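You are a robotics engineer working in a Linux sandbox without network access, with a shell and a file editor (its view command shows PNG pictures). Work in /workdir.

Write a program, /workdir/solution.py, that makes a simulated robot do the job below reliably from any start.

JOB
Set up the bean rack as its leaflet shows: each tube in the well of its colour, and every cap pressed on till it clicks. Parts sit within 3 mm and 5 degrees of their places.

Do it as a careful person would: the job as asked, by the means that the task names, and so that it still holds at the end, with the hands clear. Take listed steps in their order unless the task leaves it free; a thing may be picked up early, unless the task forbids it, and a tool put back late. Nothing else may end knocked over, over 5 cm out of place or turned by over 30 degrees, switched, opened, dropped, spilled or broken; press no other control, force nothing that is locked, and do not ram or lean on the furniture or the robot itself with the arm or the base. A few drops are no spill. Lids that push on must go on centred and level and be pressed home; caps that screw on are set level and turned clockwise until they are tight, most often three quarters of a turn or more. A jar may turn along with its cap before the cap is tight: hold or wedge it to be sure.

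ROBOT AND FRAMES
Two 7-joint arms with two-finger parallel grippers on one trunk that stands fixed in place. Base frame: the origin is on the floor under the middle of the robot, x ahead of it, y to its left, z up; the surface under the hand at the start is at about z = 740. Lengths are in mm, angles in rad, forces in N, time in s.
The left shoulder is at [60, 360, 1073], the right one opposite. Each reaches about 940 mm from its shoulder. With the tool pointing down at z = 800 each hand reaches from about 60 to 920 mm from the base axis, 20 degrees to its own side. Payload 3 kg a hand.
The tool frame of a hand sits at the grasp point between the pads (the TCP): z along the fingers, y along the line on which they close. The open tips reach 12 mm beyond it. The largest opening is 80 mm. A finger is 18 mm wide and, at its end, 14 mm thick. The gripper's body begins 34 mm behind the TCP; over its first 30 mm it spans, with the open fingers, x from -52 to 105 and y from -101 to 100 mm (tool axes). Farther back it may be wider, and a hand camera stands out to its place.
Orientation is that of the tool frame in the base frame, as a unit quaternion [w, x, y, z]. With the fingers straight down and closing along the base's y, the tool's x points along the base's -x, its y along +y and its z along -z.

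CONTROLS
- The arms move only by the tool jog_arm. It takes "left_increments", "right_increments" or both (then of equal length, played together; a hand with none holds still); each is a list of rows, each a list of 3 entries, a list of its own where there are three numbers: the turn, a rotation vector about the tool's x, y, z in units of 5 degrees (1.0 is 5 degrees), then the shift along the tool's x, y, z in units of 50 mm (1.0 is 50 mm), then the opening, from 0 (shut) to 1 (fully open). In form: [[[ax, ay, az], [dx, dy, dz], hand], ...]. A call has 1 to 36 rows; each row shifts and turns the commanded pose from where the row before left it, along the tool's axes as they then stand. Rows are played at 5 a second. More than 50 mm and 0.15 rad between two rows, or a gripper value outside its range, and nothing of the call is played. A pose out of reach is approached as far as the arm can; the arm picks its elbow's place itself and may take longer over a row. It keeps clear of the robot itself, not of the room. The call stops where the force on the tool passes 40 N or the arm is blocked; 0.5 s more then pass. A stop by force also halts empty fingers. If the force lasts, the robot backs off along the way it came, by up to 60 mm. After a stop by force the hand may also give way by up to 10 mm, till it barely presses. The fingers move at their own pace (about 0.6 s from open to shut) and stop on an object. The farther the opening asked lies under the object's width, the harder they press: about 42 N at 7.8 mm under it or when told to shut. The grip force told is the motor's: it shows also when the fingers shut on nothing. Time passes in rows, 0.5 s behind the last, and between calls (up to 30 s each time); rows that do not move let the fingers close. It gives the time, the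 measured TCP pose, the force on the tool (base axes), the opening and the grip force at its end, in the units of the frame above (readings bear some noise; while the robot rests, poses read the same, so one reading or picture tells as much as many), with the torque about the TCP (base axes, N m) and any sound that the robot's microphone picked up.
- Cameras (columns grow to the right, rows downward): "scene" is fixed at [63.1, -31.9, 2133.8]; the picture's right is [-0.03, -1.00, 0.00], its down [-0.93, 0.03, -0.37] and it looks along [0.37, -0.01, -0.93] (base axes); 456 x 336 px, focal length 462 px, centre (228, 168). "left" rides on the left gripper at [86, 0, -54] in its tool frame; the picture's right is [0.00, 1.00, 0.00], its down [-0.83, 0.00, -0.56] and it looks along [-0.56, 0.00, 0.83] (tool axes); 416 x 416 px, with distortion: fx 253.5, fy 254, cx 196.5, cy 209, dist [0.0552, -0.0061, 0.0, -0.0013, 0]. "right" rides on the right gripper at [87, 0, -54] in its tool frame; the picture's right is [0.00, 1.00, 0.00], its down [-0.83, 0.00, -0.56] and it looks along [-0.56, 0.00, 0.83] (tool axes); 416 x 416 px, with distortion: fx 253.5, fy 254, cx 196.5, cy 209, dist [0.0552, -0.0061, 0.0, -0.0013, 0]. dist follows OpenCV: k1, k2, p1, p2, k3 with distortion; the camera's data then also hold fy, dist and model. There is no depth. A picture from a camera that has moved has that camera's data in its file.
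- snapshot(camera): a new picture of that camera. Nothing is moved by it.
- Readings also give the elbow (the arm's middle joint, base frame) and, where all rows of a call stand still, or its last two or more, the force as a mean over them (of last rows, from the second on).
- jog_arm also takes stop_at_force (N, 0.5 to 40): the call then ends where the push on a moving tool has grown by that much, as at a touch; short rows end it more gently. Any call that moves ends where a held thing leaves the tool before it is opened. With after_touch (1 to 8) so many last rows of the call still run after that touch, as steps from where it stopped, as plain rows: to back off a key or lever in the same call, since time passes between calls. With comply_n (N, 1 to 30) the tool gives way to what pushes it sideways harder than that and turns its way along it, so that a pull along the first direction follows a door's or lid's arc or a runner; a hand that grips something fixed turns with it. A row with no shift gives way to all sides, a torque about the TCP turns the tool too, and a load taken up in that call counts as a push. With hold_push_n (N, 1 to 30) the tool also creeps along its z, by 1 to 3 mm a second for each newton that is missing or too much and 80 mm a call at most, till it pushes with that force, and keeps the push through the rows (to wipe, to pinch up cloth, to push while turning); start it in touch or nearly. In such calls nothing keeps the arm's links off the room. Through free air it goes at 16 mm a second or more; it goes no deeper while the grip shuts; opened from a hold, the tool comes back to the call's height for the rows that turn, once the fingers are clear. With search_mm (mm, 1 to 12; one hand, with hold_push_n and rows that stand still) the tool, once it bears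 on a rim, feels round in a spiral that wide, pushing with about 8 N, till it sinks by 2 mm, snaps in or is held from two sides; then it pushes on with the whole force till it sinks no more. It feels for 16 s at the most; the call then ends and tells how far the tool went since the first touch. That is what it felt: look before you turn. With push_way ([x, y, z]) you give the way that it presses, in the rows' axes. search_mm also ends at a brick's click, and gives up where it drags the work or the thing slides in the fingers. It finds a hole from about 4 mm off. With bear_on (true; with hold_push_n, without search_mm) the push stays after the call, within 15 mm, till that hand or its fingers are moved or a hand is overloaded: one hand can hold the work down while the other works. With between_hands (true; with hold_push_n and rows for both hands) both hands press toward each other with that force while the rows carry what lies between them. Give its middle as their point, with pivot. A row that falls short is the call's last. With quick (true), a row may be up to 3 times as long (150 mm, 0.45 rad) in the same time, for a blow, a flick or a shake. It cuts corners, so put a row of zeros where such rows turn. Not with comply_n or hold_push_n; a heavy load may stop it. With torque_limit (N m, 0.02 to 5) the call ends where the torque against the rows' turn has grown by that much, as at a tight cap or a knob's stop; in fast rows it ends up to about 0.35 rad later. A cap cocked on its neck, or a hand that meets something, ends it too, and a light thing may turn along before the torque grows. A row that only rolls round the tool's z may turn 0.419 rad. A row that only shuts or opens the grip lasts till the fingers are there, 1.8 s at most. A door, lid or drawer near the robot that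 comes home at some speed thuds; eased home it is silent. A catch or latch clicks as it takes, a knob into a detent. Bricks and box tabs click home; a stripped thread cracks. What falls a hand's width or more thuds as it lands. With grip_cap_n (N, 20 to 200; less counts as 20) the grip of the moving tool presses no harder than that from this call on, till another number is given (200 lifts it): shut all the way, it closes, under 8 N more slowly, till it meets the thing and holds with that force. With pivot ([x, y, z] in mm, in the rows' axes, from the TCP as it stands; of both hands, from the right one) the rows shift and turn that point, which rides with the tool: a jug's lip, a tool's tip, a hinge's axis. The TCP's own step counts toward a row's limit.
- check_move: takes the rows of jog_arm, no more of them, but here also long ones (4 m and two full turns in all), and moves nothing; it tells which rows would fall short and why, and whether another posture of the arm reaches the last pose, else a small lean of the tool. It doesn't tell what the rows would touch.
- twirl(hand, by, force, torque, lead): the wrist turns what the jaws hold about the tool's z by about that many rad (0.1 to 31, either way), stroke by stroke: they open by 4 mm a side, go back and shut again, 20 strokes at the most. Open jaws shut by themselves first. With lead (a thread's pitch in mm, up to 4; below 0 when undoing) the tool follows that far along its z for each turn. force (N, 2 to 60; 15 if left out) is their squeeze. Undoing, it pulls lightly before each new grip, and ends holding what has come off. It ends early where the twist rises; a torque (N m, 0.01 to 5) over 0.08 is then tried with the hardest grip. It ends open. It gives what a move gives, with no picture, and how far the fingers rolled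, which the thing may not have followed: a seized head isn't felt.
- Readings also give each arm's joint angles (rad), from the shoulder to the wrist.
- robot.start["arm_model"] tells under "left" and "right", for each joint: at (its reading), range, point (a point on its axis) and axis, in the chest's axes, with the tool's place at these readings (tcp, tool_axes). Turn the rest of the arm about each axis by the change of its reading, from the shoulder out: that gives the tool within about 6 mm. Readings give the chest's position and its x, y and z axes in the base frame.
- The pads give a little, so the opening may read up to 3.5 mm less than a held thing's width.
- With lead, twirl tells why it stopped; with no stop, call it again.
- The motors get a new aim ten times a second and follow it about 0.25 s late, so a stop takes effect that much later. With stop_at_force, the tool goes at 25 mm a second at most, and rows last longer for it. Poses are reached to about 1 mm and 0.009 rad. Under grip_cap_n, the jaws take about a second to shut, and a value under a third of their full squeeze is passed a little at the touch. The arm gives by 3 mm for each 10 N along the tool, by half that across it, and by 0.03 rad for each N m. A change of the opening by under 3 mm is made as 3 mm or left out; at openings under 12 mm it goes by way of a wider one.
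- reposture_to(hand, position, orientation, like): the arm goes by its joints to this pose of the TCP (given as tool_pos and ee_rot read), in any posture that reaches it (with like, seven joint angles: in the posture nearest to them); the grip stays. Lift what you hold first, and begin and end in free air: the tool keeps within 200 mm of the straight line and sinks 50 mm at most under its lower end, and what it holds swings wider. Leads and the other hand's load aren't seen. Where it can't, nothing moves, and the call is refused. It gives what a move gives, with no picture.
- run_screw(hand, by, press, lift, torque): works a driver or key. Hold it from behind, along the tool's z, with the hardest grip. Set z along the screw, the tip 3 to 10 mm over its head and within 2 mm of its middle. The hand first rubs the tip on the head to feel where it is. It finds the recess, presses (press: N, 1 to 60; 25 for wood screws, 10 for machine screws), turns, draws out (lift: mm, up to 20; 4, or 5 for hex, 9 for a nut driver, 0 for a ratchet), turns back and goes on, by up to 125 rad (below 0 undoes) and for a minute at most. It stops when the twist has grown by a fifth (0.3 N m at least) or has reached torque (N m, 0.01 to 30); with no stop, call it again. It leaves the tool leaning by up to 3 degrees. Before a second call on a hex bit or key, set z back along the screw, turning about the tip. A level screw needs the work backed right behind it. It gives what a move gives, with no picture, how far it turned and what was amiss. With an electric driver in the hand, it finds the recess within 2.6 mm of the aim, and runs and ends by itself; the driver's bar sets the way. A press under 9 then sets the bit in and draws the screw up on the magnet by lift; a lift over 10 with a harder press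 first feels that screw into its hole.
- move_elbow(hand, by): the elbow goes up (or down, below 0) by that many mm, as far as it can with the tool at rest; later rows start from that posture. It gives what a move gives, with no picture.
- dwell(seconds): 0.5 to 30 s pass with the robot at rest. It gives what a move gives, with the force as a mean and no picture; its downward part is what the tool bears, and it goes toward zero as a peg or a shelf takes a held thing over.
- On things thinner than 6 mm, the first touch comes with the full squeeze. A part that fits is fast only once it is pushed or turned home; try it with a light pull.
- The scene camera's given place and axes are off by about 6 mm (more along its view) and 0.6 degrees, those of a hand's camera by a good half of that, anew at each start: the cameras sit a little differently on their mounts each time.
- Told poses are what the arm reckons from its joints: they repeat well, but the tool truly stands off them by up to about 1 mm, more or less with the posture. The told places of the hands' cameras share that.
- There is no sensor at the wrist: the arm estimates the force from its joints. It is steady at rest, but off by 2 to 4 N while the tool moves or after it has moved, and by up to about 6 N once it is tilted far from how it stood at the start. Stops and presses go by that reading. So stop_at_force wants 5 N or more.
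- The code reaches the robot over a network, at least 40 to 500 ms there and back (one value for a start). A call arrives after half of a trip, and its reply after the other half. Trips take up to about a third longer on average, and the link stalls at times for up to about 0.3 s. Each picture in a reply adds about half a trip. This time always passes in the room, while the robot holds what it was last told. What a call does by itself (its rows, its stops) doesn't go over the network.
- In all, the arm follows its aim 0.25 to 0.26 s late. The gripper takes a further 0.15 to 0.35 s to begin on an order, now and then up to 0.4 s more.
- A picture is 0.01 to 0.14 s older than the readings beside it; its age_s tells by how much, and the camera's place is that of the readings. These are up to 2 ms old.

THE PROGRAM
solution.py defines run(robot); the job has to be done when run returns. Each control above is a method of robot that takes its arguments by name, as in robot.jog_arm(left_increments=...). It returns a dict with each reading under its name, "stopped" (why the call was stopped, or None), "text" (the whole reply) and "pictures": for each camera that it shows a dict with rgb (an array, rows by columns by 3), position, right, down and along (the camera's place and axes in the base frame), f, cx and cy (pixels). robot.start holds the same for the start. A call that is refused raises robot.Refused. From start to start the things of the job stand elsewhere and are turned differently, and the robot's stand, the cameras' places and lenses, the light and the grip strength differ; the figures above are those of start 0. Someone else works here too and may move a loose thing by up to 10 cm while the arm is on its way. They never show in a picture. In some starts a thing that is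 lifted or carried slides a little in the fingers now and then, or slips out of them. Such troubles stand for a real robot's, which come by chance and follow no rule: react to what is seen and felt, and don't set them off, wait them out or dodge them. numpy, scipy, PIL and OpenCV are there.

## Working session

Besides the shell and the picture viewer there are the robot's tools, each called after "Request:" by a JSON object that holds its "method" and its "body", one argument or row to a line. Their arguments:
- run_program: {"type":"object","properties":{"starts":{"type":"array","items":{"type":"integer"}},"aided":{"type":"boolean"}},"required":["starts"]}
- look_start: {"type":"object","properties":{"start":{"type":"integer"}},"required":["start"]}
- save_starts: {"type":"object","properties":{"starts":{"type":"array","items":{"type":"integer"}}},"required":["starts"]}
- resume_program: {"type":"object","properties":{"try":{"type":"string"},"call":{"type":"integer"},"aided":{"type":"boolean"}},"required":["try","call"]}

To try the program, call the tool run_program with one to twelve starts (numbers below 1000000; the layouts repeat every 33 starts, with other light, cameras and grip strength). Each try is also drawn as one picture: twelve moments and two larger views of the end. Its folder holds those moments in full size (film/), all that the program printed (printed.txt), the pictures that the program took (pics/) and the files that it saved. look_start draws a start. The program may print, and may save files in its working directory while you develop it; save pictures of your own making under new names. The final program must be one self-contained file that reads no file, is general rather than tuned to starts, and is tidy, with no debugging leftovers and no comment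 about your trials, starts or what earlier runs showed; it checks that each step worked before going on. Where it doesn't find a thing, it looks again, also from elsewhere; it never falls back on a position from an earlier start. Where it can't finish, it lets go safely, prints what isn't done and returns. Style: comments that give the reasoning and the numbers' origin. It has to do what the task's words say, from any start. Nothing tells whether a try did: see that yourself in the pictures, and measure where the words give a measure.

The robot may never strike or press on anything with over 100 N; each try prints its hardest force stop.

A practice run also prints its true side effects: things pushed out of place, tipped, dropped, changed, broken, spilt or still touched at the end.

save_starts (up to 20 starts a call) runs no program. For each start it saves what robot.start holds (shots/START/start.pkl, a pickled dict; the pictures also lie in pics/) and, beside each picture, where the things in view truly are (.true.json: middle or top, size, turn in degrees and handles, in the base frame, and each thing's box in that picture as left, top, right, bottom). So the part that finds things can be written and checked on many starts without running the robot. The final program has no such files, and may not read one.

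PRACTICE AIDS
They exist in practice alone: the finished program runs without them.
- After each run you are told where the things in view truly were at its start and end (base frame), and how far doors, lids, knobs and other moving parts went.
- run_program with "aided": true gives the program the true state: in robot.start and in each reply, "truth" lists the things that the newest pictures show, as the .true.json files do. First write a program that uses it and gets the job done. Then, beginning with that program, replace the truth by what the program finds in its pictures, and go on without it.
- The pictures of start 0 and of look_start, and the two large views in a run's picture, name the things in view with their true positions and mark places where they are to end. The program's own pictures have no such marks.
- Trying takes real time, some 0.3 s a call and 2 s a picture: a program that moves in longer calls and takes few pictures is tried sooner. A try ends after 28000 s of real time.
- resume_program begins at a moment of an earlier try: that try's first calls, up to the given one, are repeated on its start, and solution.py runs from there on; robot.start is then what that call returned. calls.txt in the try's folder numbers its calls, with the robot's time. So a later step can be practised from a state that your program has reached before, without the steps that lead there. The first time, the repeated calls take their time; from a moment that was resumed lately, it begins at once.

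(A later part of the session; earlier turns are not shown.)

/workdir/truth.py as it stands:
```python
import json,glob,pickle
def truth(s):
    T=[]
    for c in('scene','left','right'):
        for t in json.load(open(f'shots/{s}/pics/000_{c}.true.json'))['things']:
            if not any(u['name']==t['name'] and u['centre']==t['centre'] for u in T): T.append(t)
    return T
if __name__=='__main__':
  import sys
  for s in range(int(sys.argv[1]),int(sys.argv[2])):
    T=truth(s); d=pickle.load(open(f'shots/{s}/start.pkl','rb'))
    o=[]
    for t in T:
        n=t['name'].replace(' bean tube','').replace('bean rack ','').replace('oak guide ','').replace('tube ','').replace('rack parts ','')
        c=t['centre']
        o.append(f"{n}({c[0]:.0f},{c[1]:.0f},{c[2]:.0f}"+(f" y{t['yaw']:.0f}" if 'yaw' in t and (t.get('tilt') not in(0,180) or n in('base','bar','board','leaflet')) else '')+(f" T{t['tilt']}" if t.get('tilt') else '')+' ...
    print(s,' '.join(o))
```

```bash
cd /workdir && sed -n 290,310p src/g_job.py; cat src/e_room.py; cat src/a_parts.py
```

```text
        holds = distance(tool, move.tool) < 12 and angle_between(tool, move.tool) < 8 * DEG and is_clear(
            hand_skin(move.opening), segment(self.arms.aim[hand], tool, 12), self.room.solids(), -1.5)
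        return tool if holds else None

    def take(self, part, places):
        self.untwist()
        for _ in range(5):
            move = self.planner.pick(part, places)
            if move is None:
                self.make_room(part)
            elif (tool := self.approach(part, move)) is not None:
                hand = move.hand
                part.grip, part.hand = self.close_on(part, hand, tool), hand
                self.carry(hand, segment(self.arms.aim[hand], shifted(self.arms.aim[hand], Z * 12), 5))
                return
        raise Trouble(f"there is no way to take the {part.name}")

    def neighbours(self, T, within, but):
        """The loose parts round a pose, the nearest first."""
        near = [p for p in self.room.standing() if not p.seated and p is not but and distance(p.T, T) < within]
        return sorted(near, key=lambda p: distance(p.T, T))


# ---------------------------------------------------------------- the room and the parts in it

ROOMY = 15.0  # more clearance than this makes no difference
# The wall at the table's left end, its window's frame and the sill, in base axes from the board's middle.
LEFT_WALL = (((-2000, 560, -800), (2000, 900, 2000)), ((-2000, 535, 200), (-60, 900, 2000)),
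             ((-2000, 480, 200), (-60, 900, 260)))


class Solid:
    """A box between two corners in the frame T, or the cylinder round z that fills it, to be kept `margin` off."""

    def __init__(self, T, box, is_round=False, margin=2.5):
        low, high = np.array(box, float)
        self.T, self.half = T @ pose((low + high) / 2), (high - low) / 2
        self.is_round, self.margin = is_round, margin
        extent = np.abs(self.T[:3, :3]) @ self.half
        self.low, self.high = self.T[:3, 3] - extent, self.T[:3, 3] + extent

    def distance(self, points):
        local = np.abs((points - self.T[:3, 3]) @ self.T[:3, :3])
        if self.is_round:
            local[..., 0], local[..., 1] = np.hypot(local[..., 0], local[..., 1]), 0
        beyond = local - self.half
        return np.linalg.norm(beyond.clip(0), axis=-1) + np.minimum(beyond.max(-1), 0) - self.margin

    def skin(self, spacing):
        ticks = [np.linspace(-half, half, int(2 * half / spacing) + 2) for half in self.half]
        points = np.stack(np.meshgrid(*ticks), -1).reshape(-1, 3)
        points = points[(np.abs(points) > self.half - 0.01).any(1)]
        if self.is_round:
            points[:, :2] /= np.maximum(np.hypot(points[:, 0], points[:, 1]) / self.half[0], 1)[:, None]
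        return apply(self.T, points)


@lru_cache(maxsize=None)
def hand_skin(gap):
    """Points on the hand, each with a radius: the body's are sparser than the fingers', so they are thicker."""
    skins = [Solid(np.eye(4), box).skin(7 if k < 6 else 14) for k, box in enumerate(hand_boxes(gap))]
    return np.vstack([np.c_[skin, np.full(len(skin), 0 if k < 6 else 3)] for k, skin in enumerate(skins)])


def carried(skin, poses):
    poses = np.reshape(poses, (-1, 4, 4))
    return skin[:, :3] @ poses[:, :3, :3].transpose(0, 2, 1) + poses[:, None, :3, 3]


def gaps(skin, path, solids, within):
    """The room between a skin that is carried along the path and each solid that may come within so many mm."""
    points, radii = carried(skin, path).reshape(-1, 3), np.tile(skin[:, 3], len(path))
    columns = np.ascontiguousarray(points.T)
    low, high, thickness = columns.min(1), columns.max(1), radii.max()
    for solid in solids:
        slack = within + thickness + solid.margin
        if np.maximum(solid.low - high, low - solid.high).max() < slack:
            near = ((columns > solid.low[:, None] - slack) & (columns < solid.high[:, None] + slack)).all(0)
            if near.any():
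                yield (solid.distance(points[near]) - radii[near]).min()


def clearance(skin, path, solids, enough=ROOMY):
    return min([enough, *gaps(skin, path, solids, enough)])


def is_clear(skin, path, solids, room=0.0):
    return all(gap >= room for gap in gaps(skin, path, solids, room))


def fitting(skin, options, solids):
    """Those of the (cost, pose) options in which the skin is clear of the solids, the cheapest first."""
    options = sorted(options, key=lambda option: option[0])
    few, left = skin[::11], np.arange(len(options))
    points = carried(few, [T for _, T in options])
    for solid in solids:  # a few of the points rule out most poses at little cost
        left = left[(solid.distance(points[left]) >= few[:, 3]).all(1)]
    return (options[k] for k in left if is_clear(skin, [options[k][1]], solids))


class Part:
    """A part of the rack. T is its pose, or None while that is unknown; `grip` is its pose in the holding hand."""
    boxes, is_round, width, step = [], False, 0.0, 30  # step: mm a row while it is carried
    entry, hover = 0.0, 25.0  # how far over its seat it first meets the rack, and from where the seat is looked at
    weight = 1.0  # N, as the arm feels it
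    # How much of its outline has to lie on edges for it to count as seen: in the rack, in the fingers, slid in them.
    seated_share, held_share, slid_share = 0.45, 0.4, 0.55

    def __init__(self, name):
        self.name, self.T, self.hand, self.grip = name, None, None, None
        self.seated, self.failures = False, 0

    def solids(self, T=None):
        return [Solid(self.T if T is None else T, box, self.is_round) for box in self.boxes]

    def skin(self, T):
        return np.vstack([solid.skin(8) for solid in self.solids(T)])

    def displacement(self, A, B):
        """How far its corners lie apart between two poses."""
        points = np.vstack([corners(box) for box in self.boxes]) * ((0.7, 0.7, 1) if self.is_round else 1)
        return np.linalg.norm(apply(A, points) - apply(B, points), axis=1).max()

    def fit(self, views, start, *how, outline=None):
        T, share, points = fit(views, outline or self.outline, start, *how)
        if self.is_round:  # a turn about its own axis does not show, so it must not drift
            T = pose(T[:3, 3], turn(swing(start[:3, 2], T[:3, 2])) @ start[:3, :3])
        return Fit(T, share, points)

    def held_outline(self, eye):
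        """Its outline in the fingers."""
        return self.outline(eye)

    def span(self, grip):
        """How wide it is between the fingers, for a grip or its inverse."""
        return self.width

    def squared(self, grip):
        """The grip once the pads have centred the part and turned it parallel to themselves."""
        across = unit(grip[1, :3] * (self.is_round, 1, 0))
        grip = pose(R=turn(swing(grip[:3, :3] @ across, Y))) @ grip
        return shifted(grip, -Y * grip[1, 3])

    def spins(self):
        """The turns about its z that leave it looking the same."""
        return [pose(R=turn(Z * a * DEG)) for a in range(0, 360, 15 if self.is_round else 180)]

    def resting(self, R):
        """The rotation nearest to R in which it rests on a level top."""
        return turn(swing(R[:, 2], Z if R[2, 2] > -0.3 else -Z)) @ R

    def settle(self):
        """If it seems to lie nearly level on the table or the board, it does so exactly."""
        T = pose(self.T[:3, 3], self.resting(self.T[:3, :3]))
        low = self.skin(T)[:, 2].min()
        rise = min(TABLE - low, BOARD - low, key=abs)
        if abs(rise) < 3.5 and self.displacement(T, self.T) < 3.5:
            self.T = shifted(T, Z * rise)

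    def shoving_yaws(self):
        """The headings in which it goes straight when it is pushed at its middle."""
        if self.is_round and abs(self.T[2, 2]) > 0.7:
            return np.arange(0, 360, 30) * DEG
        length = self.T[:3, 2 if self.is_round else 0]
        return np.arctan2(length[1], length[0]) + np.arange(0, 360, 90) * DEG

    def grasps(self):
        """(cost, tool pose in its frame): the fingers close across it, at any slant about their closing line."""
        first = pose(R=axes(Z, self.T[2, :3] + 1e-3 * X)) if self.is_round else np.eye(4)  # x points uphill
        spins = np.array(self.spins())
        return [(cost, grasp) for cost, slant, spot, back in self.holds()
                for grasp in first @ pose(spot) @ spins @ tool_pose((0, 0, 0), 0, slant * DEG) @ pose(-Z * back)]


HALF_TURNS = [np.eye(4), pose(R=turn(Z * np.pi))]
SLANTS = (0, -12, 12, -24, 24)


class Base(Part):
    boxes = [((-143, -46, -BASE_HEIGHT), (143, 30, -WELL_DEPTH)), ((-121, -23, -WELL_DEPTH), (121, 23, 0))]
    boxes += [((x - 9, -9, -WELL_DEPTH), (x + 9, 9, PIN_TOP)) for x in (-POST_X, POST_X)]
    width, weight, step = 2 * BLOCK_HALF[1], 16.0, 18  # gently, as the fingers get only 6 mm of the block
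    outline = staticmethod(base_outline)

    def holds(self):
        """(cost, slant, spot, how far the TCP stays back). The tips stop 3 mm over the plate, and then feel for it.

        With more slant, just a corner of each pad would hold it, and it would swing.
        """
        return [((slant / 8) ** 2, slant, Z * (3 - WELL_DEPTH), 12 + 9 * np.tan(abs(slant) * DEG))
                for slant in (0, -6, 6, -12, 12)]


class Bar(Part):
    boxes = [((-143, y, -BAR_THICK), (143, y + 8, 0)) for y in (-23, 15)]  # the wood to both sides of the holes
    width, entry, hover = 2 * BAR_HALF[1], PIN_TOP - SHOULDER, 55.0
    outline = seated_outline = staticmethod(bar_outline)

    def holds(self):
        return [((x / 70) ** 2 + (slant / 15) ** 2 + (back + 3) / 4, slant, X * x, back)
                for x in range(-125, 126, 25) for slant in SLANTS for back in (-3, 1, 4.5)]

    def grasps(self):
        """Where something lies against its side, the fingers can still go into two holes."""
        return super().grasps() + [
            (9 + (x / 50) ** 2 + (slant / 12) ** 2 + back / 4,
             tool_pose(X * x, yaw * DEG, slant * DEG) @ pose(-Z * back))
            for x in (-75, -25, 25, 75) for yaw in (-90, 90) for slant in (0, -10, 10, -20, 20) for back in (2, 4.5)]

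    def span(self, grip):
        return self.width if abs(grip[1, 1]) > 0.5 else WEB

    def squared(self, grip):
        return grip if self.span(grip) == WEB else super().squared(grip)


class Tube(Part):
    boxes, is_round = [((-TUBE_RADIUS, -TUBE_RADIUS, -TUBE_HALF), (TUBE_RADIUS, TUBE_RADIUS, TUBE_HALF))], True
    width, entry, hover = 2 * TUBE_RADIUS, BAR_SEAT[2, 3] + WELL_DEPTH, 75.0
    seated_share, slid_share = 0.35, 0.78

    def __init__(self, colour):
        super().__init__(colour + " tube")
        self.colour, self.outline, self.turned = colour, tube_outline(colour, foil=True), False
        self.seated_outline = tube_outline(colour, foil=True, in_rack=True)

    def resting(self, R):
        return super().resting(R) if abs(R[2, 2]) > 0.7 else turn(swing(R[:, 2], unit(R[:, 2] * (1, 1, 0)))) @ R

    def holds(self):
        """From an end, or from the side. There the camera had best be away from the end that is handed over."""
        return [((slant / 15) ** 2, 90 - 90 * end + slant, Z * end * (TUBE_HALF - 15), 0)
                for end in (1, -1) for slant in SLANTS] + [
            (cost + back / 4 + (side > 0) + max(0, abs(slant) - 24) / 3, side * 90 + slant, Z * z, back)
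            for cost, z in ((0, 0), (0.5, -14), (1.5, -28), (6, 14), (7, 28))
            for side in (-1, 1) for slant in SLANTS + (-36, 36, -48, 48) for back in (0, 2, 5)]


class Cap(Part):
    boxes, is_round = [((-CAP_RADIUS, -CAP_RADIUS, -CAP_HALF), (CAP_RADIUS, CAP_RADIUS, CAP_HALF))], True
    width, entry, hover = 2 * CAP_RADIUS, 2 * CAP_HALF - 4, 62.0
    outline = seated_outline = staticmethod(cap_outline)
    # A bare tube's end matches up to half of its outline, and so do the fingers' edges.
    seated_share, held_share, slid_share = 0.6, 0.7, 0.85

    def __init__(self, tube):
        super().__init__(f"cap for the {tube.name}")
        self.tube, self.clicked = tube, False

    def held_outline(self, eye):
        return cap_outline(eye, "any")  # in the hand's shadow it may be darker than what lies behind it

    def holds(self):
        """With the TCP 5.5 mm short of its middle, the tips stay 2.5 mm over what it stands on."""
        return [((((slant + 90) % 180 - 90) / 15) ** 2 + (back - 5.5) / 3, slant, 0 * Z, back)
                for slant in range(-180, 180, 6) for back in (5.5, 7.5, 10)]


class Room:
    """What the hands have to keep clear of."""

    def __init__(self):
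        self.base, self.bar, self.tubes = Base("base"), Bar("guide bar"), [Tube(colour) for colour in COLOURS]
        self.caps = [Cap(tube) for tube in self.tubes]
        self.parts = [self.base, self.bar] + self.tubes + self.caps
        self.board = self.leaflet = self.wood = None

    def held_by(self, hand):
        return next((p for p in self.parts if p.hand == hand), None)

    def standing(self):
        return [p for p in self.parts if p.T is not None and not p.hand]

    def solids(self, without=()):
        solids = [Solid(np.eye(4), ((0, -2000, 0), (2000, 2000, TABLE)), margin=1)]
        if self.board is not None:
            x, y = BOARD_HALF
            boxes = [((-x, -y, TABLE - BOARD), (x, y, 0))] + [((r - 5, -105, 0), (r + 5, -45, 9)) for r in (-75, 75)]
            solids += [Solid(self.board, box, margin=1) for box in boxes]  # the board, and the bar's rests on it
            solids.append(Solid(self.board, ((-2000, 340, -20), (2000, 900, 2000))))  # the wall behind the table
            solids += [Solid(pose(self.board[:3, 3]), box) for box in LEFT_WALL]
        if self.leaflet is not None:
            sheet = (-LEAFLET_HALF_WIDTH, 0, 0), (LEAFLET_HALF_WIDTH, 150, LEAFLET_LENGTH)
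            solids.append(Solid(self.leaflet @ pose(R=turn(-X * LEAFLET_LEAN)), sheet, margin=10))
        return solids + [solid for p in self.standing() if p not in without for solid in p.solids()]

    def clutter(self, points):
        """How much of the table under these points is covered, by whatever thing: 0 to 1."""
        on_board = (np.abs(apply(inverse(self.board), points)[:, :2]) < np.add(BOARD_HALF, 8)).all(1)
        return np.mean(~on_board * ramp(on_plan(self.wood, points), 0.6, 0.2))

    def is_safe(self, spot):
        """Whether the spot is well inside the table, whose edge lies 400 mm before the board's middle."""
        x, y, _ = apply(inverse(self.board), spot)
        return abs(x) < 480 and y > -370

    def under(self, part):
        """What has to be in place before this part."""
        return part.tube if part in self.caps else self.bar if part in self.tubes else self.base

    def seat_of(self, part):
        if part is self.bar:
            return self.base.T @ BAR_SEAT
        if part in self.tubes:
            return self.base.T @ pose((well_x(part.colour), 0, TUBE_HALF - WELL_DEPTH))
        return part.tube.T @ CAP_SEAT

# ---------------------------------------------------------------- the things of the job
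# The table's height is given; all other sizes and the colours were measured in calibrated hand-camera pictures.

TABLE = 740.0
BOARD = TABLE + 16
BOARD_HALF = (290.0, 130.0)  # the board's origin is in the middle of its upper face; its y points away from the robot
LEAFLET_HALF_WIDTH, LEAFLET_LENGTH, LEAFLET_LEAN = 210.0, 297.0, 27 * DEG  # origin in the middle of its foot
COLOURS = ("red", "yellow", "green", "blue", "purple")  # the wells' order along x, and the leaflet's order
PITCH = 50.0

# Base: origin on the wooden block, over the middle well; the labels lie towards -y.
BASE_HEIGHT = 19.0
WELL_RADIUS, WELL_DEPTH = 15.9, 7.0
BLOCK_HALF = (121.0, 23.0)
LABEL_Y, LABEL_HALF = -34.0, (21.0, 8.5)
POST_X, SHOULDER, PIN_TOP = 132.0, 32.0, 46.0

# Bar: origin in the middle of its upper face. It starts on two rests of 9 mm that are part of the board.
BAR_HALF, BAR_THICK = (143.0, 23.0), 10.0
HOLE_RADIUS, PIN_HOLE_RADIUS = 15.7, 4.6
WEB = 22.5  # between fingers in two holes: 18.6 mm of wood, and the pads' edges meet the curved walls sooner
BAR_ON_RESTS = BOARD + 9 + BAR_THICK
BAR_SEAT = pose(Z * (SHOULDER + BAR_THICK))

# Tube: origin in its middle, z towards the foil. The beans end 9 mm above the band and 22 mm below it.
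TUBE_RADIUS, TUBE_HALF, FOIL_RADIUS = 15.0, 47.5, 14.4
BAND = (-22.5, 30.5)
BAND_MIDDLE = sum(BAND) / 2
REVERSED = pose(R=turn(np.pi * X))
TUBE_REVERSED = pose(2 * BAND_MIDDLE * Z) @ REVERSED  # the same band with the foil at its other end

# Cap: origin in its middle, z towards the closed end.
CAP_RADIUS, CAP_BORE, CAP_HALF = 18.0, 15.6, 9.0
CAP_SEAT = pose(Z * (TUBE_HALF + 4 - CAP_HALF))  # once it has clicked, its top lies 4 mm over the foil
LEANING_TILT = 35 * DEG  # within 5 degrees, when it leans from the table on the board's edge
LEANING_HEIGHT = TABLE + CAP_RADIUS * np.sin(LEANING_TILT) + CAP_HALF * np.cos(LEANING_TILT)

# Bands and labels as (hue in degrees, its tolerance, least saturation). Wood has hue 30 and stays under 0.6.
PAINT = {"red": (2, 14, 0.48), "yellow": (46, 13, 0.68), "green": (118, 38, 0.3),
         "blue": (222, 20, 0.44), "purple": (282, 28, 0.3)}


def well_x(colour):
    return PITCH * (COLOURS.index(colour) - 2)


def hand_boxes(gap):
    """The hand in its tool frame, as (low corner, high corner): tips and shanks of the fingers, then the rest.

    The outer sizes are the robot's given ones; how they divide into boxes was measured with the other hand's camera.
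    """
    fingers = [((-9, 0, -7), (9, 15, 12)), ((-10, 6, -17), (10, 22, -7)), ((-11, 10, -36), (11, 28, -17))]
    boxes = [np.sort((np.array(box) + Y * gap / 2) * (1, side, 1), axis=0) for box in fingers for side in (-1, 1)]
    return boxes + [np.array(box, float) for box in (
        ((-28, -102, -105), (28, 102, -34)),    # body
        ((-53, -16, -72), (-28, 16, -35)),      # box on its back
        ((28, -7, -100), (76, 7, -68)),         # camera stalk
        ((72, -16, -90), (106, 16, -42)),       # camera
        ((-60, -60, -170), (60, 60, -105)))]    # flange
```

```bash
cd /workdir && cat sim.py; cat simcase.py; cat devlib.py; cat t33.py; head -c 1500 runs/023_start1019/printed.txt
```

```text
# offline: run the job's logic on true layouts, with kinematics only
from devlib import *
from multiprocessing import Pool
import traceback,io,contextlib
def true_room(room,s):
    T=truth(s);tt=get(T,'rack parts')[0]
    room.board=pose((*tt['centre'][:2],BOARD),turn(Z*tt['yaw']*DEG))
    tl=get(T,'bean rack leaf')
    room.leaflet=pose((*tl[0]['centre'][:2],TABLE),turn(Z*tl[0]['yaw']*DEG))@pose((0,-96,0)) if tl else room.board@pose((280,160,-16))
    room.wood=np.ones(GRID.shape[:2],np.float32)
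    t=get(T,'bean rack base')[0];R=turn(Z*t['yaw']*DEG)
    if t['tilt']: R=turn(Y*t['tilt']*DEG)@R
    room.base.T=pose(t['centre'],R)@pose((0,6,-13.5))
    t=get(T,'oak')[0];room.bar.T=pose(t['centre'],turn(Z*t['yaw']*DEG))@pose(Z*5)
    for u in room.tubes:
        t=get(T,u.colour+' bean')[0];u.T=pose(t['centre'],axes(heading((t['yaw']-90+180*(s>=33))*DEG),Z) if t['tilt']>45 else np.eye(3))
    for u,t in zip(room.caps,get(T,'tube cap')):
        R=np.eye(3)
        if t['tilt']>150: R=turn(np.pi*X)
        elif t['tilt']>10:
            l=apply(inverse(room.board),t['centre']);k=(np.abs(l[:2])-BOARD_HALF).argmax();o=room.board[:3,k]*np.sign(l[k])
            R=axes(Z+np.tan(t['tilt']*DEG)*o,o)
        u.T=pose(t['centre'],R)
class Fake:
    class Refused(Exception): pass
    def __init__(s,start): s.start=start
def desc(tool):
    l,y=lean_and_yaw(tool);return f"y{y/DEG:.0f}l{lean_of(tool)/DEG:.0f}"
class SimArms(Arms):
    def pose(s,h): return s.aim[h] if hasattr(s,'aim') else Arms.pose(s,h)
    def play(s,h,path,**o):
        C=s.chain[h];q=s.joints(h);tr=C.follow(q,path)
        if tr is None:
            s.out.append('<short>');C2=Chain.__new__(Chain);C2.__dict__=dict(C.__dict__);C2.range=C.range+[-.09,.09];tr=C2.follow(q,path)
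            if tr is None: return 'fell short'
        s.readings[h+'_joint angles']=tr[-1];s.aim[h]=path[-1]
        if h=='left': s.ymax=max(s.ymax,max(C.forward(x)[1][3,1] for x in tr))
    def reposture(s,h,goal,q):
        s.out.append('R' if distance(goal,s.aim[h])<5 else 'NOPARK'+str(s.aim[h][:3,3]));s.aim[h]=goal;s.readings[h+'_joint angles']=q
class SimJob(Job):
    def __init__(s,n):
        Job.__init__(s,Fake(pickle.load(open(f'shots/{n%33}/start.pkl','rb'))));s.arms=SimArms(s.robot);s.planner.arms=s.arms;s.out=s.arms.out=[];s.arms.ymax=0;true_room(s.room,n)
        for h in HANDS: s.park(h)
    def look(s,h): return None
    def check_hold(s,h): pass
    def survey(s):
        s.n=getattr(s,'n',0)+1
        if s.n>2: raise KeyboardInterrupt
    def check_seats(s): pass
    def look_again(s,p,v): pass
    def see_grip(s,p,v): pass
    def see_seat(s,p,v): pass
    def hide_around(s,v,*a,**k): pass
    def see_offer(s,p,t): p.T=s.arms.pose(p.hand)@p.grip
    def see_on_rack(s,p,v): p.T,p.seated=s.room.seat_of(p),True
    def press(s,h): s.arms.clicked=True
    def close_on(s,p,h,tool):
        if s.arms.line(h,tool,15): raise Trouble('short')
        s.out.append((f"[{desc(s.arms.aim[p.hand])}]" if p.hand else p.name[:3]+':')+h[0].upper()+desc(tool));return inverse(tool)@p.T
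    def release(s,p,o):
        s.out.append('>'+desc(s.arms.aim[p.hand]));return Job.release(s,p,o)
    def leave(s,p,*a):
        s.out.append('LEAVE');Job.leave(s,p,*a);s.out.append(f"@{p.T[0,3]:.0f},{p.T[1,3]:.0f}")
    def move_in(s,h,tool): s.out.append('SHOVE'+h[0]+desc(tool)+str(tool[:3,3]));return not s.arms.line(h,tool,15)
    def step(s,p):
        try: Job.step(s,p)
        except Trouble: raise
        except Exception: s.out.append('EXC '+traceback.format_exc()[-500:]);raise KeyboardInterrupt
    def make_room(s,p): s.out.append('ROOM('+p.name[:3]+')');Job.make_room(s,p)
def one(n,setup=None):
    t0=time.time();f=io.StringIO();J=SimJob(n)
    if setup: setup(J)
    def h(*a): J.out.append('TIMEOUT');raise KeyboardInterrupt
    import signal;signal.signal(signal.SIGALRM,h);signal.alarm(130)
    try:
        with contextlib.redirect_stdout(f): J.do();J.finish()
    except KeyboardInterrupt: f.write('ABORT')
    except Exception: J.out.append('EXC '+traceback.format_exc()[-500:])
    o=' '.join(J.out);txt=f.getvalue().replace('The rack is set up, and all five caps have clicked.\n','').replace('Looking again, as','')
    txt='|'.join(dict.fromkeys(txt.split('\n')))
    flag='!!' if txt or 'EXC' in o else '!' if any(k in o for k in('LEAVE','ROOM','NOPARK','short')) else ''
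    return flag,f"{n}{flag} {time.time()-t0:.0f}s e{J.arms.ymax-J.room.board[1,3]:.0f} {o[:700]} {txt}"
if __name__=='__main__':
    cv2.setNumThreads(1);a=sys.argv[1]
    S=range(33) if a=='all' else [33+s for s in range(33) if any('bean tube' in t['name'] and t['tilt']>45 for t in truth(s))] if a=='rev' else [int(x) for x in a.split(',')]
    for f,r in Pool(2).imap_unordered(one,S,1):
        if f or len(sys.argv)>2: print(r,flush=True)
from sim import *
def case(n):
    board,leaflet,wood,parts,name,s=pickle.load(open(f'data/case_{n}.pkl','rb'))
    def setup(J):
        r=J.room;r.board,r.wood=board,wood;r.leaflet=leaflet if leaflet is not None else r.leaflet
        for p in r.parts: p.T,p.hand,p.grip,p.seated=parts[p.name];p.clicked=p.seated
        if n==97: r.bar.T=pose((402,3,761),turn(Z*91*DEG)@turn(X*-50*DEG))@pose(Z*5);print(r.bar.T[:3,2])
        [p.settle() for p in r.standing() if not p.seated and p is not r.base]
        u=[p for p in r.parts if p.name==name][0];J.undone=lambda:[] if u.seated else [u]
    return one(s%33,setup)[1]
if __name__=='__main__':
    for r in Pool(2).imap(case,[int(x) for x in sys.argv[1].split(',')],1): print(r,flush=True)
import sys,glob,pickle,json,re,time
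src=''.join(open(f).read() for f in sorted(glob.glob('/workdir/src/*.py')))
open('/workdir/core.py','w').write(src)
from core import *
import core
np.set_printoptions(suppress=True,precision=1,linewidth=200)
from truth import truth as _truth
def truth(s):
    s%=33;T=_truth(s)
    if s<7: T+= [t for t in _truth(s+33) if not any(u['name']==t['name'] for u in T)]
    return T
def load(d):
    D=pickle.load(open(d+'/log.pkl','rb'));return D
def surveys(): return [(int(d.split('start')[1]),d) for d in sorted(glob.glob('runs/007_*'))]
def views_of(log,mounts=None):
    m=mounts or {h:np.eye(4) for h in HANDS}
    return [View(l['picture'],l['hand'],l['tool'],l['gap'],m) for l in log],m
def draw(v,items,scale=2):
    im=cv2.resize(v.rgb[...,::-1].astype(np.uint8),None,fx=scale,fy=scale,interpolation=cv2.INTER_CUBIC)
    for outline,T in items:
        for p in outline(inverse(T)[:3]@v.camera[:,3]):
            if len(p[0]):
                q=v.project(apply(T,p[0]));ok=sample(v.free,q)>.99
                for u,o in zip(q,ok):
                    if np.isfinite(u).all(): cv2.circle(im,tuple(np.round(((u+.5)*scale-.5)*8).astype(int)),8,(0,255,0) if o else (0,0,255),-1,cv2.LINE_AA,3)
    return im
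def get(T,n): return [t for t in T if t['name'].startswith(n)]
def yawof(v): return np.degrees(np.arctan2(v[1],v[0]))
def run_views(d):
    L=load(d)['log'];V=[]
    for l in L:
        p=dict(l['picture']);p['rgb']=cv2.imdecode(p['rgb'],1);V.append(View(p,l['hand'],l['tool'],l['gap'],l['mounts']))
    return L,V
def room_of(l):
    r=Room()
    for p in r.parts: p.T,p.hand,p.grip,p.seated=l['parts'][p.name]
    return r
def mk(l):
    p=dict(l['picture']);p['rgb']=cv2.imdecode(p['rgb'],1);return View(p,l['hand'],l['tool'],l['gap'],l['mounts'])
def crop(im,v,point,half,scale):
    u=(v.project(np.array(point))*scale).astype(int);im=cv2.copyMakeBorder(im,half,half,half,half,cv2.BORDER_CONSTANT)
    u=np.clip(u,0,416*scale).astype(int);return im[u[1]:u[1]+2*half,u[0]:u[0]+2*half]
from devlib import *
# t33.py DIR views... : pictures with the outlines the program believed
d=sys.argv[1];L=load(d)['log'];ims=[]
for i in map(int,sys.argv[2:]):
    l=L[i];v=mk(l);r=room_of(l);items=[]
    for p in r.parts:
        T=(l['tool'] if p.hand==l['hand'] else L[i-1]['tool'])@p.grip if p.hand else p.T
        if T is not None and (p.hand or not p.seated): items.append((p.outline,T))
    im=draw(v,items,2);cv2.putText(im,f"{i} {l['tag']} #{l['call']}",(5,20),0,.7,(0,255,255),2);ims.append(im)
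    print(i,l['tag'],[(t['name'][:8],np.round(t['centre']).tolist(),t['tilt']) for t in (l['truth'] or []) if np.linalg.norm(np.array(t['centre'])-apply(l['tool'],(0,0,60)))<75])
cv2.imwrite('m.png',np.hstack(ims))
Looking again, as the base has left the fingers
Looking again, as the base could not be set down
Looking again, as the base could not be set down
Looking again, as the board or the base was not found
Looking again, as the board or the base was not found
Looking again, as the board or the base was not found
Looking again, as the board or the base was not found
Looking again, as the board or the base was not found
Looking again, as the board or the base was not found
Looking again, as the board or the base was not found
Looking again, as the board or the base was not found
Looking again, as the board or the base was not found
Looking again, as the board or the base was not found
Looking again, as the board or the base was not found
Looking again, as the board or the base was not found
Looking again, as the board or the base was not found
Looking again, as the board or the base was not found
Looking again, as the board or the base was not found
Looking again, as the board or the base was not found
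Looking again, as the board or the base was not found
Looking again, as the board or the base was not found
Looking again, as the board or the base was not found
Looking again, as the board or the base was not found
Looking again, as the board or the base was not found
Looking again, as the board or the base was not found
Looking again, as the board or the base was not found
Looking again, as the board or the base was not found
Looking again, as the board or the base was not found
Look
```

```bash
cd /workdir && ls runs/023_start1019 | head; ls runs/023_start1019/pics | wc -l; sed -n 40,150p runs/023_start1019/calls.txt | cut -c1-170; cat src/b_arms.py
```

```text
calls.txt
film
film.png
pics
printed.txt
solution.py
2642
40 119.0 s jog_arm
41 120.7 s jog_arm
42 123.1 s jog_arm
43 124.9 s jog_arm
44 126.8 s jog_arm
45 127.2 s snapshot
46 131.8 s jog_arm
47 132.2 s snapshot
48 134.1 s jog_arm
49 136.8 s jog_arm
50 139.2 s jog_arm
51 140.3 s jog_arm
52 142.4 s jog_arm
53 143.9 s jog_arm
54 149.1 s jog_arm
55 154.2 s jog_arm
56 154.7 s snapshot
57 158.1 s jog_arm
58 158.5 s snapshot
59 163.1 s jog_arm
60 163.5 s snapshot
61 167.3 s jog_arm
62 167.7 s snapshot
63 172.7 s jog_arm
64 173.2 s snapshot
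65 177.6 s jog_arm
66 178.0 s snapshot
67 181.4 s jog_arm
68 181.8 s snapshot
69 186.8 s jog_arm
70 190.3 s jog_arm
71 190.8 s snapshot
72 194.1 s jog_arm
73 194.6 s snapshot
74 199.1 s jog_arm
75 199.6 s snapshot
76 203.4 s jog_arm
77 203.8 s snapshot
78 208.8 s jog_arm
79 209.2 s snapshot
80 213.6 s jog_arm
81 214.0 s snapshot
82 217.4 s jog_arm
83 217.8 s snapshot
84 243.2 s jog_arm
85 247.0 s jog_arm
86 247.4 s snapshot
87 251.2 s jog_arm
88 251.6 s snapshot
89 255.0 s jog_arm
90 255.4 s snapshot
91 262.1 s jog_arm
92 262.5 s snapshot
93 266.5 s jog_arm
94 270.2 s jog_arm
95 270.7 s snapshot
96 274.4 s jog_arm
97 274.9 s snapshot
98 278.3 s jog_arm
99 278.7 s snapshot
100 285.3 s jog_arm
101 285.8 s snapshot
102 319.7 s jog_arm
103 321.8 s reposture_to
104 326.1 s jog_arm
105 326.5 s snapshot
106 328.4 s jog_arm
107 331.1 s jog_arm
108 333.5 s jog_arm
109 334.6 s jog_arm
110 336.5 s jog_arm
111 338.0 s jog_arm
112 341.5 s jog_arm
113 346.5 s jog_arm
114 346.9 s snapshot
115 350.3 s jog_arm
116 350.7 s snapshot
117 355.3 s jog_arm
118 355.7 s snapshot
119 359.5 s jog_arm
120 359.9 s snapshot
121 364.9 s jog_arm
122 365.4 s snapshot
123 369.8 s jog_arm
124 370.2 s snapshot
125 373.6 s jog_arm
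126 374.0 s snapshot
127 379.0 s jog_arm
128 382.6 s jog_arm
129 383.0 s snapshot
130 386.4 s jog_arm
131 386.8 s snapshot
132 391.4 s jog_arm
133 391.8 s snapshot
134 395.6 s jog_arm
135 396.0 s snapshot
136 401.0 s jog_arm
137 401.5 s snapshot
138 405.9 s jog_arm
139 406.3 s snapshot
140 409.7 s jog_arm
141 410.1 s snapshot
142 429.5 s jog_arm
143 433.3 s jog_arm
144 433.7 s snapshot
145 437.5 s jog_arm
146 437.9 s snapshot
147 441.1 s jog_arm
148 441.6 s snapshot
149 448.2 s jog_arm
150 448.6 s snapshot

# ---------------------------------------------------------------- arms

class Chain:
    """The joints of one arm, to foresee whether it can follow a path."""

    def __init__(self, model, chest):
        self.at, self.range = np.array(model["at"]), np.array(model["range"])
        self.point = apply(chest, model["point"])
        self.axis = unit(np.array(model["axis"]) @ chest[:3, :3].T)
        self.tool = chest @ pose(model["tcp"], np.array(model["tool_axes"]).T)

    def forward(self, q):
        """The tool's pose, and each joint's point and axis."""
        R, p, points, directions = np.eye(3), np.zeros(3), [], []
        for point, axis, angle in zip(self.point, self.axis, q - self.at):
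            points.append(R @ point + p)
            directions.append(R @ axis)
            R = R @ turn(axis * angle)
            p = points[-1] - R @ point
        return pose(p, R) @ self.tool, np.array(points), np.array(directions)

    def follow(self, q, path):
        """Joint angles along the path by least joint motion, or None where a joint or the reach runs out."""
        track = []
        for goal in path:
            for _ in range(8):
                T, points, directions = self.forward(q)
                error = np.r_[(goal[:3, 3] - T[:3, 3]) / 300,  # 300 mm, about a link's length, weigh as 1 rad
                              cv2.Rodrigues(goal[:3, :3] @ T[:3, :3].T)[0].ravel()]
                if np.linalg.norm(error) < 0.004:
                    break
                J = np.vstack([np.cross(directions, T[:3, 3] - points).T / 300, directions.T])
                q = q + J.T @ np.linalg.solve(J @ J.T + 2e-3 * np.eye(6), error)
                q = np.clip(q, self.range[:, 0] + 0.1, self.range[:, 1] - 0.1)
                q[3] = max(q[3], 0.65)  # a straighter elbow is singular and feels forces badly
            else:
                return None
            track.append(q)
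        return track


class Arms:
    """Moves the arms and keeps their newest readings."""

    def __init__(self, robot):
        self.robot, self.readings = robot, dict(robot.start)
        chest = pose(robot.start["chest position"], np.array(robot.start["chest axes"]).T)
        self.chain = {h: Chain(robot.start["arm_model"][h], chest) for h in HANDS}
        self.aim = {h: self.pose(h) for h in HANDS}
        self.opening = {h: min(self.gap(h), 80.0) for h in HANDS}
        self.clicked = False

    def pose(self, hand):
        w, x, y, z = self.readings[hand + "_ee_rot"]
        return pose(self.readings[hand + "_tool_pos"], Rotation.from_quat([x, y, z, w]).as_matrix())

    def joints(self, hand):
        return np.array(self.readings[hand + "_joint angles"])

    def gap(self, hand):
        return self.readings[hand + "_finger_gap"]

    def force(self, hand):
        return np.array(self.readings[hand + "_force"])

    def rows(self, hand, path):
        rows, last = [], self.aim[hand]
        for T in path:
            step = inverse(last) @ T
            rows.append([(rotvec(step[:3, :3]) / (5 * DEG)).tolist(), (step[:3, 3] / 50).tolist(),
                         self.opening[hand] / 80])
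            last = T
        return rows

    def note(self, reply):
        self.readings.update(reply)
        self.clicked |= any(sound in str(reply.get("heard")) for sound in ("snap", "click"))
        return reply

    def play(self, hand, path, **options):
        """Plays the path. Returns why it ended early, or None."""
        for first in range(0, len(path), 36):  # the most rows that a call takes
            part = path[first:first + 36]
            stop = self.note(self.robot.jog_arm(**{hand + "_increments": self.rows(hand, part)}, **options))["stopped"]
            # Rows add to the commanded pose, which is known unless the arm was stopped or gave way.
            self.aim[hand] = self.pose(hand) if stop or "hold_push_n" in options else part[-1]
            if stop:
                return stop
        return None

    def travel(self, hand, path):
        """Plays a path through free air, and lets the next one make up for what the arm is off at its end."""
        stop, T = self.play(hand, path), self.pose(hand)
        miss = inverse(self.aim[hand]) @ T
        miss = np.r_[miss[:3, 3], rotvec(miss[:3, :3])]
        # Up to 3 mm is friction, which changes with the next move; making up for all of it would overshoot.
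        slight = np.linalg.norm(miss[:3]) < 3 and np.linalg.norm(miss[3:]) < 1.5 * DEG
        self.aim[hand] = self.aim[hand] @ nudge(miss / 2) if slight else T
        if stop or distance(path[-1], T) > 15 or angle_between(path[-1], T) > 5 * DEG:
            raise Trouble(f"the {hand} arm did not get there: {stop or 'it fell short'}")

    def line(self, hand, goal, step=40, **options):
        return self.play(hand, segment(self.aim[hand], goal, step), **options)

    def grip(self, hand, opening, **options):
        self.opening[hand] = opening
        return self.play(hand, [self.aim[hand]], **options)

    def reposture(self, hand, goal, joints):
        """Goes there by the joints: into the posture nearest to these angles or, if there is no way, into any."""
        x, y, z, w = Rotation.from_matrix(goal[:3, :3]).as_quat()
        place = dict(hand=hand, position=goal[:3, 3].tolist(), orientation=[w, x, y, z])
        try:
            self.note(self.robot.reposture_to(**place, like=joints.tolist()))
        except self.robot.Refused:
            self.note(self.robot.reposture_to(**place))
        self.aim[hand] = self.pose(hand)
```

```bash
cd /workdir && cat dev_job.py dev_drop.py; cat tr.py tr2.py; ls; ls runs | tail -5
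```

```text
import pickle,time,sys,traceback
np.set_printoptions(suppress=True,precision=1,linewidth=200)
LOG=[];JOGS=[];DBG=open('dbg.txt','w',buffering=1)
def dbg(*a): print(*a,file=DBG)
def caller(n=2): return sys._getframe(n).f_code.co_name
def tdesc(T):
    l,y=lean_and_yaw(T);return f"{T[:3,3]} y{y/DEG:.0f} l{lean_of(T)/DEG:.0f}"
_fit=fit
def fit(views,outline,start,*a,**k):
    r=_fit(views,outline,start,*a,**k);c=caller();c=caller(3) if c=='fit' else c;c=caller(4) if c=='<listcomp>' and caller(4)=='see_on_rack' else c
    if c in('look_again','see_grip','see_seat','see_on_rack','see_offer','check_seats','recheck'):
        F=views[0].tool if c=='see_grip' else np.eye(4)
        dbg(f"    fit {c} v{len(LOG)-1} d{F[:3,:3].T@(r[0]-start)[:3,3]} r{F[:3,:3].T@rotvec(r[0][:3,:3]@start[:3,:3].T)/DEG} sh{r[1]:.2f} n{r[2]}")
    return r
_lead=foil_end_lead
def foil_end_lead(views,T):
    r=_lead(views,T)
    if caller()!='settle_tube': dbg(f"    lead {caller()} {r:.2f}")
    return r
_hol=hollowness
def hollowness(views,T):
    r=_hol(views,T)
    if caller()!='settle_cap': dbg(f"    hollow {caller()} {r:.2f}")
    return r
_sf=shows_foil
def shows_foil(v,T):
    r=_sf(v,T);dbg('    foil',r);return r
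CAP=560
class Proxy:
    def __init__(s,robot): s.r=robot;s.start=robot.start;s.Refused=robot.Refused;s.n=0
    def __getattr__(s,name):
        def f(**k):
            s.n+=1
            if s.n>CAP: raise KeyboardInterrupt
            r=getattr(s.r,name)(**k);s.last=r
            if name!='snapshot':
                if caller(3)=='grip' and caller(4)=='close_on': dbg('    grip gaps',r['left_finger_gap'],r['right_finger_gap'])
                h='left' if 'left_increments' in k or k.get('hand')=='left' else 'right'
                if r['stopped'] or r.get('heard') or name!='jog_arm' or caller(4)=='press': dbg(f"    #{s.n} {name} {h} {np.array(r[h+'_tool_pos'])} F{np.array(r[h+'_force'])} gap{r[h+'_finger_gap']} {r.get('heard') or ''} {(r['stopped'] or '')[:110]}")
            return r
        return f
_play=Arms.play
def play(self,hand,path,**o):
    q=self.joints(hand);T0=self.aim[hand];r=_play(self,hand,path,**o)
    JOGS.append((hand,q,T0,path,self.joints(hand),r))
    if not r and not o and distance(self.pose(hand),path[-1])>3 and caller()!='press': dbg('    SHORT',hand,tdesc(self.pose(hand)),'wanted',tdesc(path[-1]),self.joints(hand))
    return r
Arms.play=play
class DevJob(Job):
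    def look(self,hand):
        reply=self.arms.note(self.robot.snapshot(camera=hand));p=dict(reply['pictures'][hand])
        v=View(p,hand,self.arms.pose(hand),self.arms.gap(hand),self.mounts)
        p['rgb']=cv2.imencode('.png',p['rgb'])[1]
        LOG.append(dict(hand=hand,picture=p,tool=v.tool,gap=self.arms.gap(hand),tag=caller(),truth=reply.get('truth'),call=self.robot.n,mounts=dict(self.mounts),
            parts={x.name:(x.T,x.hand,x.grip,x.seated) for x in self.room.parts}))
        return v
def trace(name):
    f=getattr(Job,name)
    def g(self,*a,**k):
        t=time.process_time()
        dbg(f"{'' if name in('step','survey') else '  '}#{self.robot.n} t{self.arms.readings['clock']:.0f} {name}",*[x.name for x in a if isinstance(x,Part)],*[x for x in a if isinstance(x,str)],*[tdesc(x) for x in a if name=='close_on' and isinstance(x,np.ndarray)])
        try: r=f(self,*a,**k)
        except Exception as e: dbg('  !!',name,repr(e)[:200] if isinstance(e,(Trouble,self.robot.Refused)) else 'EXC'+traceback.format_exc());raise
        if name=='hand_over': dbg('    ->',r)
        if name=='close_on': dbg('    gap',self.arms.gap(a[1]),'grip',r[:3,3],'q',self.arms.joints(a[1]))
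        if name=='lower': dbg('    ->',r,'left',(self.arms.pose(a[0].hand)-a[1]@inverse(a[0].grip))[:3,3],tdesc(self.arms.pose(a[0].hand)))
        if name=='survey': dbg('  '+' '.join(f"{x.name[:3]}"+('*' if x.seated else '')+('None' if x.T is None else f"{x.T[:3,3].round().astype(int)}z{x.T[2,2]:.1f}") for x in self.room.parts))
        return r
    setattr(DevJob,name,g)
for n in 'survey step close_on shove make_room hand_over lower press leave press_again check_seats'.split(): trace(n)
def run(robot):
    job=DevJob(Proxy(robot))
    try:
        job.do();job.finish()
    except KeyboardInterrupt: print('call cap')
    except Exception: dbg(traceback.format_exc());print('EXC',traceback.format_exc()[-150:])
    finally:
        dbg('END calls',job.robot.n,'clock',job.arms.readings['clock'],'pics',len(LOG),'cpu',round(time.process_time()))
        pickle.dump(dict(log=LOG,jogs=JOGS,start={k:v for k,v in robot.start.items() if k!='pictures'}),open('log.pkl','wb'))

# stress test: let go of the held part now and then
RNG=None;DROPS=[0];CAP=800
def carry(self,hand,path):
    global RNG
    if RNG is None: RNG=np.random.default_rng(int(abs(np.sum(self.robot.start['left_tool_pos']))*1000+np.sum(self.robot.start['pictures']['scene']['rgb'][::7,::7])))
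    part=self.room.held_by(hand)
    if part and DROPS[0]<4 and part is not self.room.base:
        for k in range(1,len(path)-1):
            if RNG.random()<(0.022 if part is self.room.bar else 0.011):
                DROPS[0]+=1;a=self.arms
                n=k%33;a.play(hand,path[:k-n]) if k>n else None
                p=path[k-n:k+3];rows=a.rows(hand,p)
                for r in rows[n:]: r[2]=(part.width+8)/80
                a.note(self.robot.jog_arm(**{hand+'_increments':rows}));a.aim[hand]=a.pose(hand)
                dbg('    DROP',part.name,(path[k]@part.grip)[:3,3]);a.play(hand,[shifted(a.aim[hand],Z*30)]);a.grip(hand,0)
                self.check_hold(hand);raise Trouble('drop failed')
    return Job.carry(self,hand,path)
DevJob.carry=carry
import sys,re
# tr.py dir [n_before] [max troubles] : context of each trouble
d=sys.argv[1];nb=int(sys.argv[2]) if len(sys.argv)>2 else 7;mx=int(sys.argv[3]) if len(sys.argv)>3 else 3;sk=int(sys.argv[4]) if len(sys.argv)>4 else 0
L=open(d+'/dbg.txt').read().split('\n');last=-1;n=0
L=[re.sub(r'stopped in row (\d+).*',r'stop\1',re.sub(r' +',' ',l)).replace('jog_arm ','').replace('cap for the ','cap:') for l in L]
for k,l in enumerate(L):
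    if '!! step' in l or '!! survey' in l:
        n+=1
        if n<=sk: continue
        if n>mx+sk: break
        for x in L[max(last+1,k-nb):k+1]: print(x[:150])
        print();last=k
import sys,re
# tr2.py dir from_call to_call : compact log
d=sys.argv[1];a,b=int(sys.argv[2]),int(sys.argv[3]);n=0;prev=None
for l in open(d+'/dbg.txt'):
    m=re.search(r'#(\d+)',l);n=int(m.group(1)) if m else n
    if a<=n<=b:
        l=re.sub(r'stopped in row (\d+).*',r'stop\1',re.sub(r' +',' ',l.rstrip())).replace('jog_arm ','').replace('cap for the ','cap:')
        key=re.match(r' fit (see_grip|see_on_rack|look_again) v\d+',l);key=key and key.group(0)
        if not(key and key==prev): print(l[:int(sys.argv[4]) if len(sys.argv)>4 else 130])
        prev=key
bak
build.sh
cam0.py
core.py
data
dev_common.py
dev_drop.py
dev_e1.py
dev_e2.py
dev_e3.py
dev_e4.py
dev_e5.py
dev_e6.py
dev_e7.py
dev_job.py
dev_survey.py
devlib.py
e1.py
e2.py
e3.py
e4.py
e5.py
e6.py
e7.py
e8.py
e9.py
ed.py
geo.pkl
geo_fit.py
lib0.py
m.png
m1.png
mk_surv.py
mont.py
mont2.py
pics
plan_pic.py
prof1.py
runs
shots
sim.py
sim1.py
simcase.py
solution.py
src
start0
t.py
t10.py
t11.py
t12.py
t13.py
t14.py
t15.py
t16.py
t17.py
t18.py
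t19.py
t2.py
t20.py
t21.py
t22.py
t23.py
t24.py
t25.py
t26.py
t27.py
t28.py
t29.py
t3.py
t30.py
t31.py
t32.py
t33.py
t34.py
t35.py
t4.py
t5.py
t6.py
t7.py
t8.py
t9.py
tmp_plan.png
tr.py
tr2.py
truth.py
v
023_start1022
023_start1023
023_start1024
023_start1025
024_start1019
```

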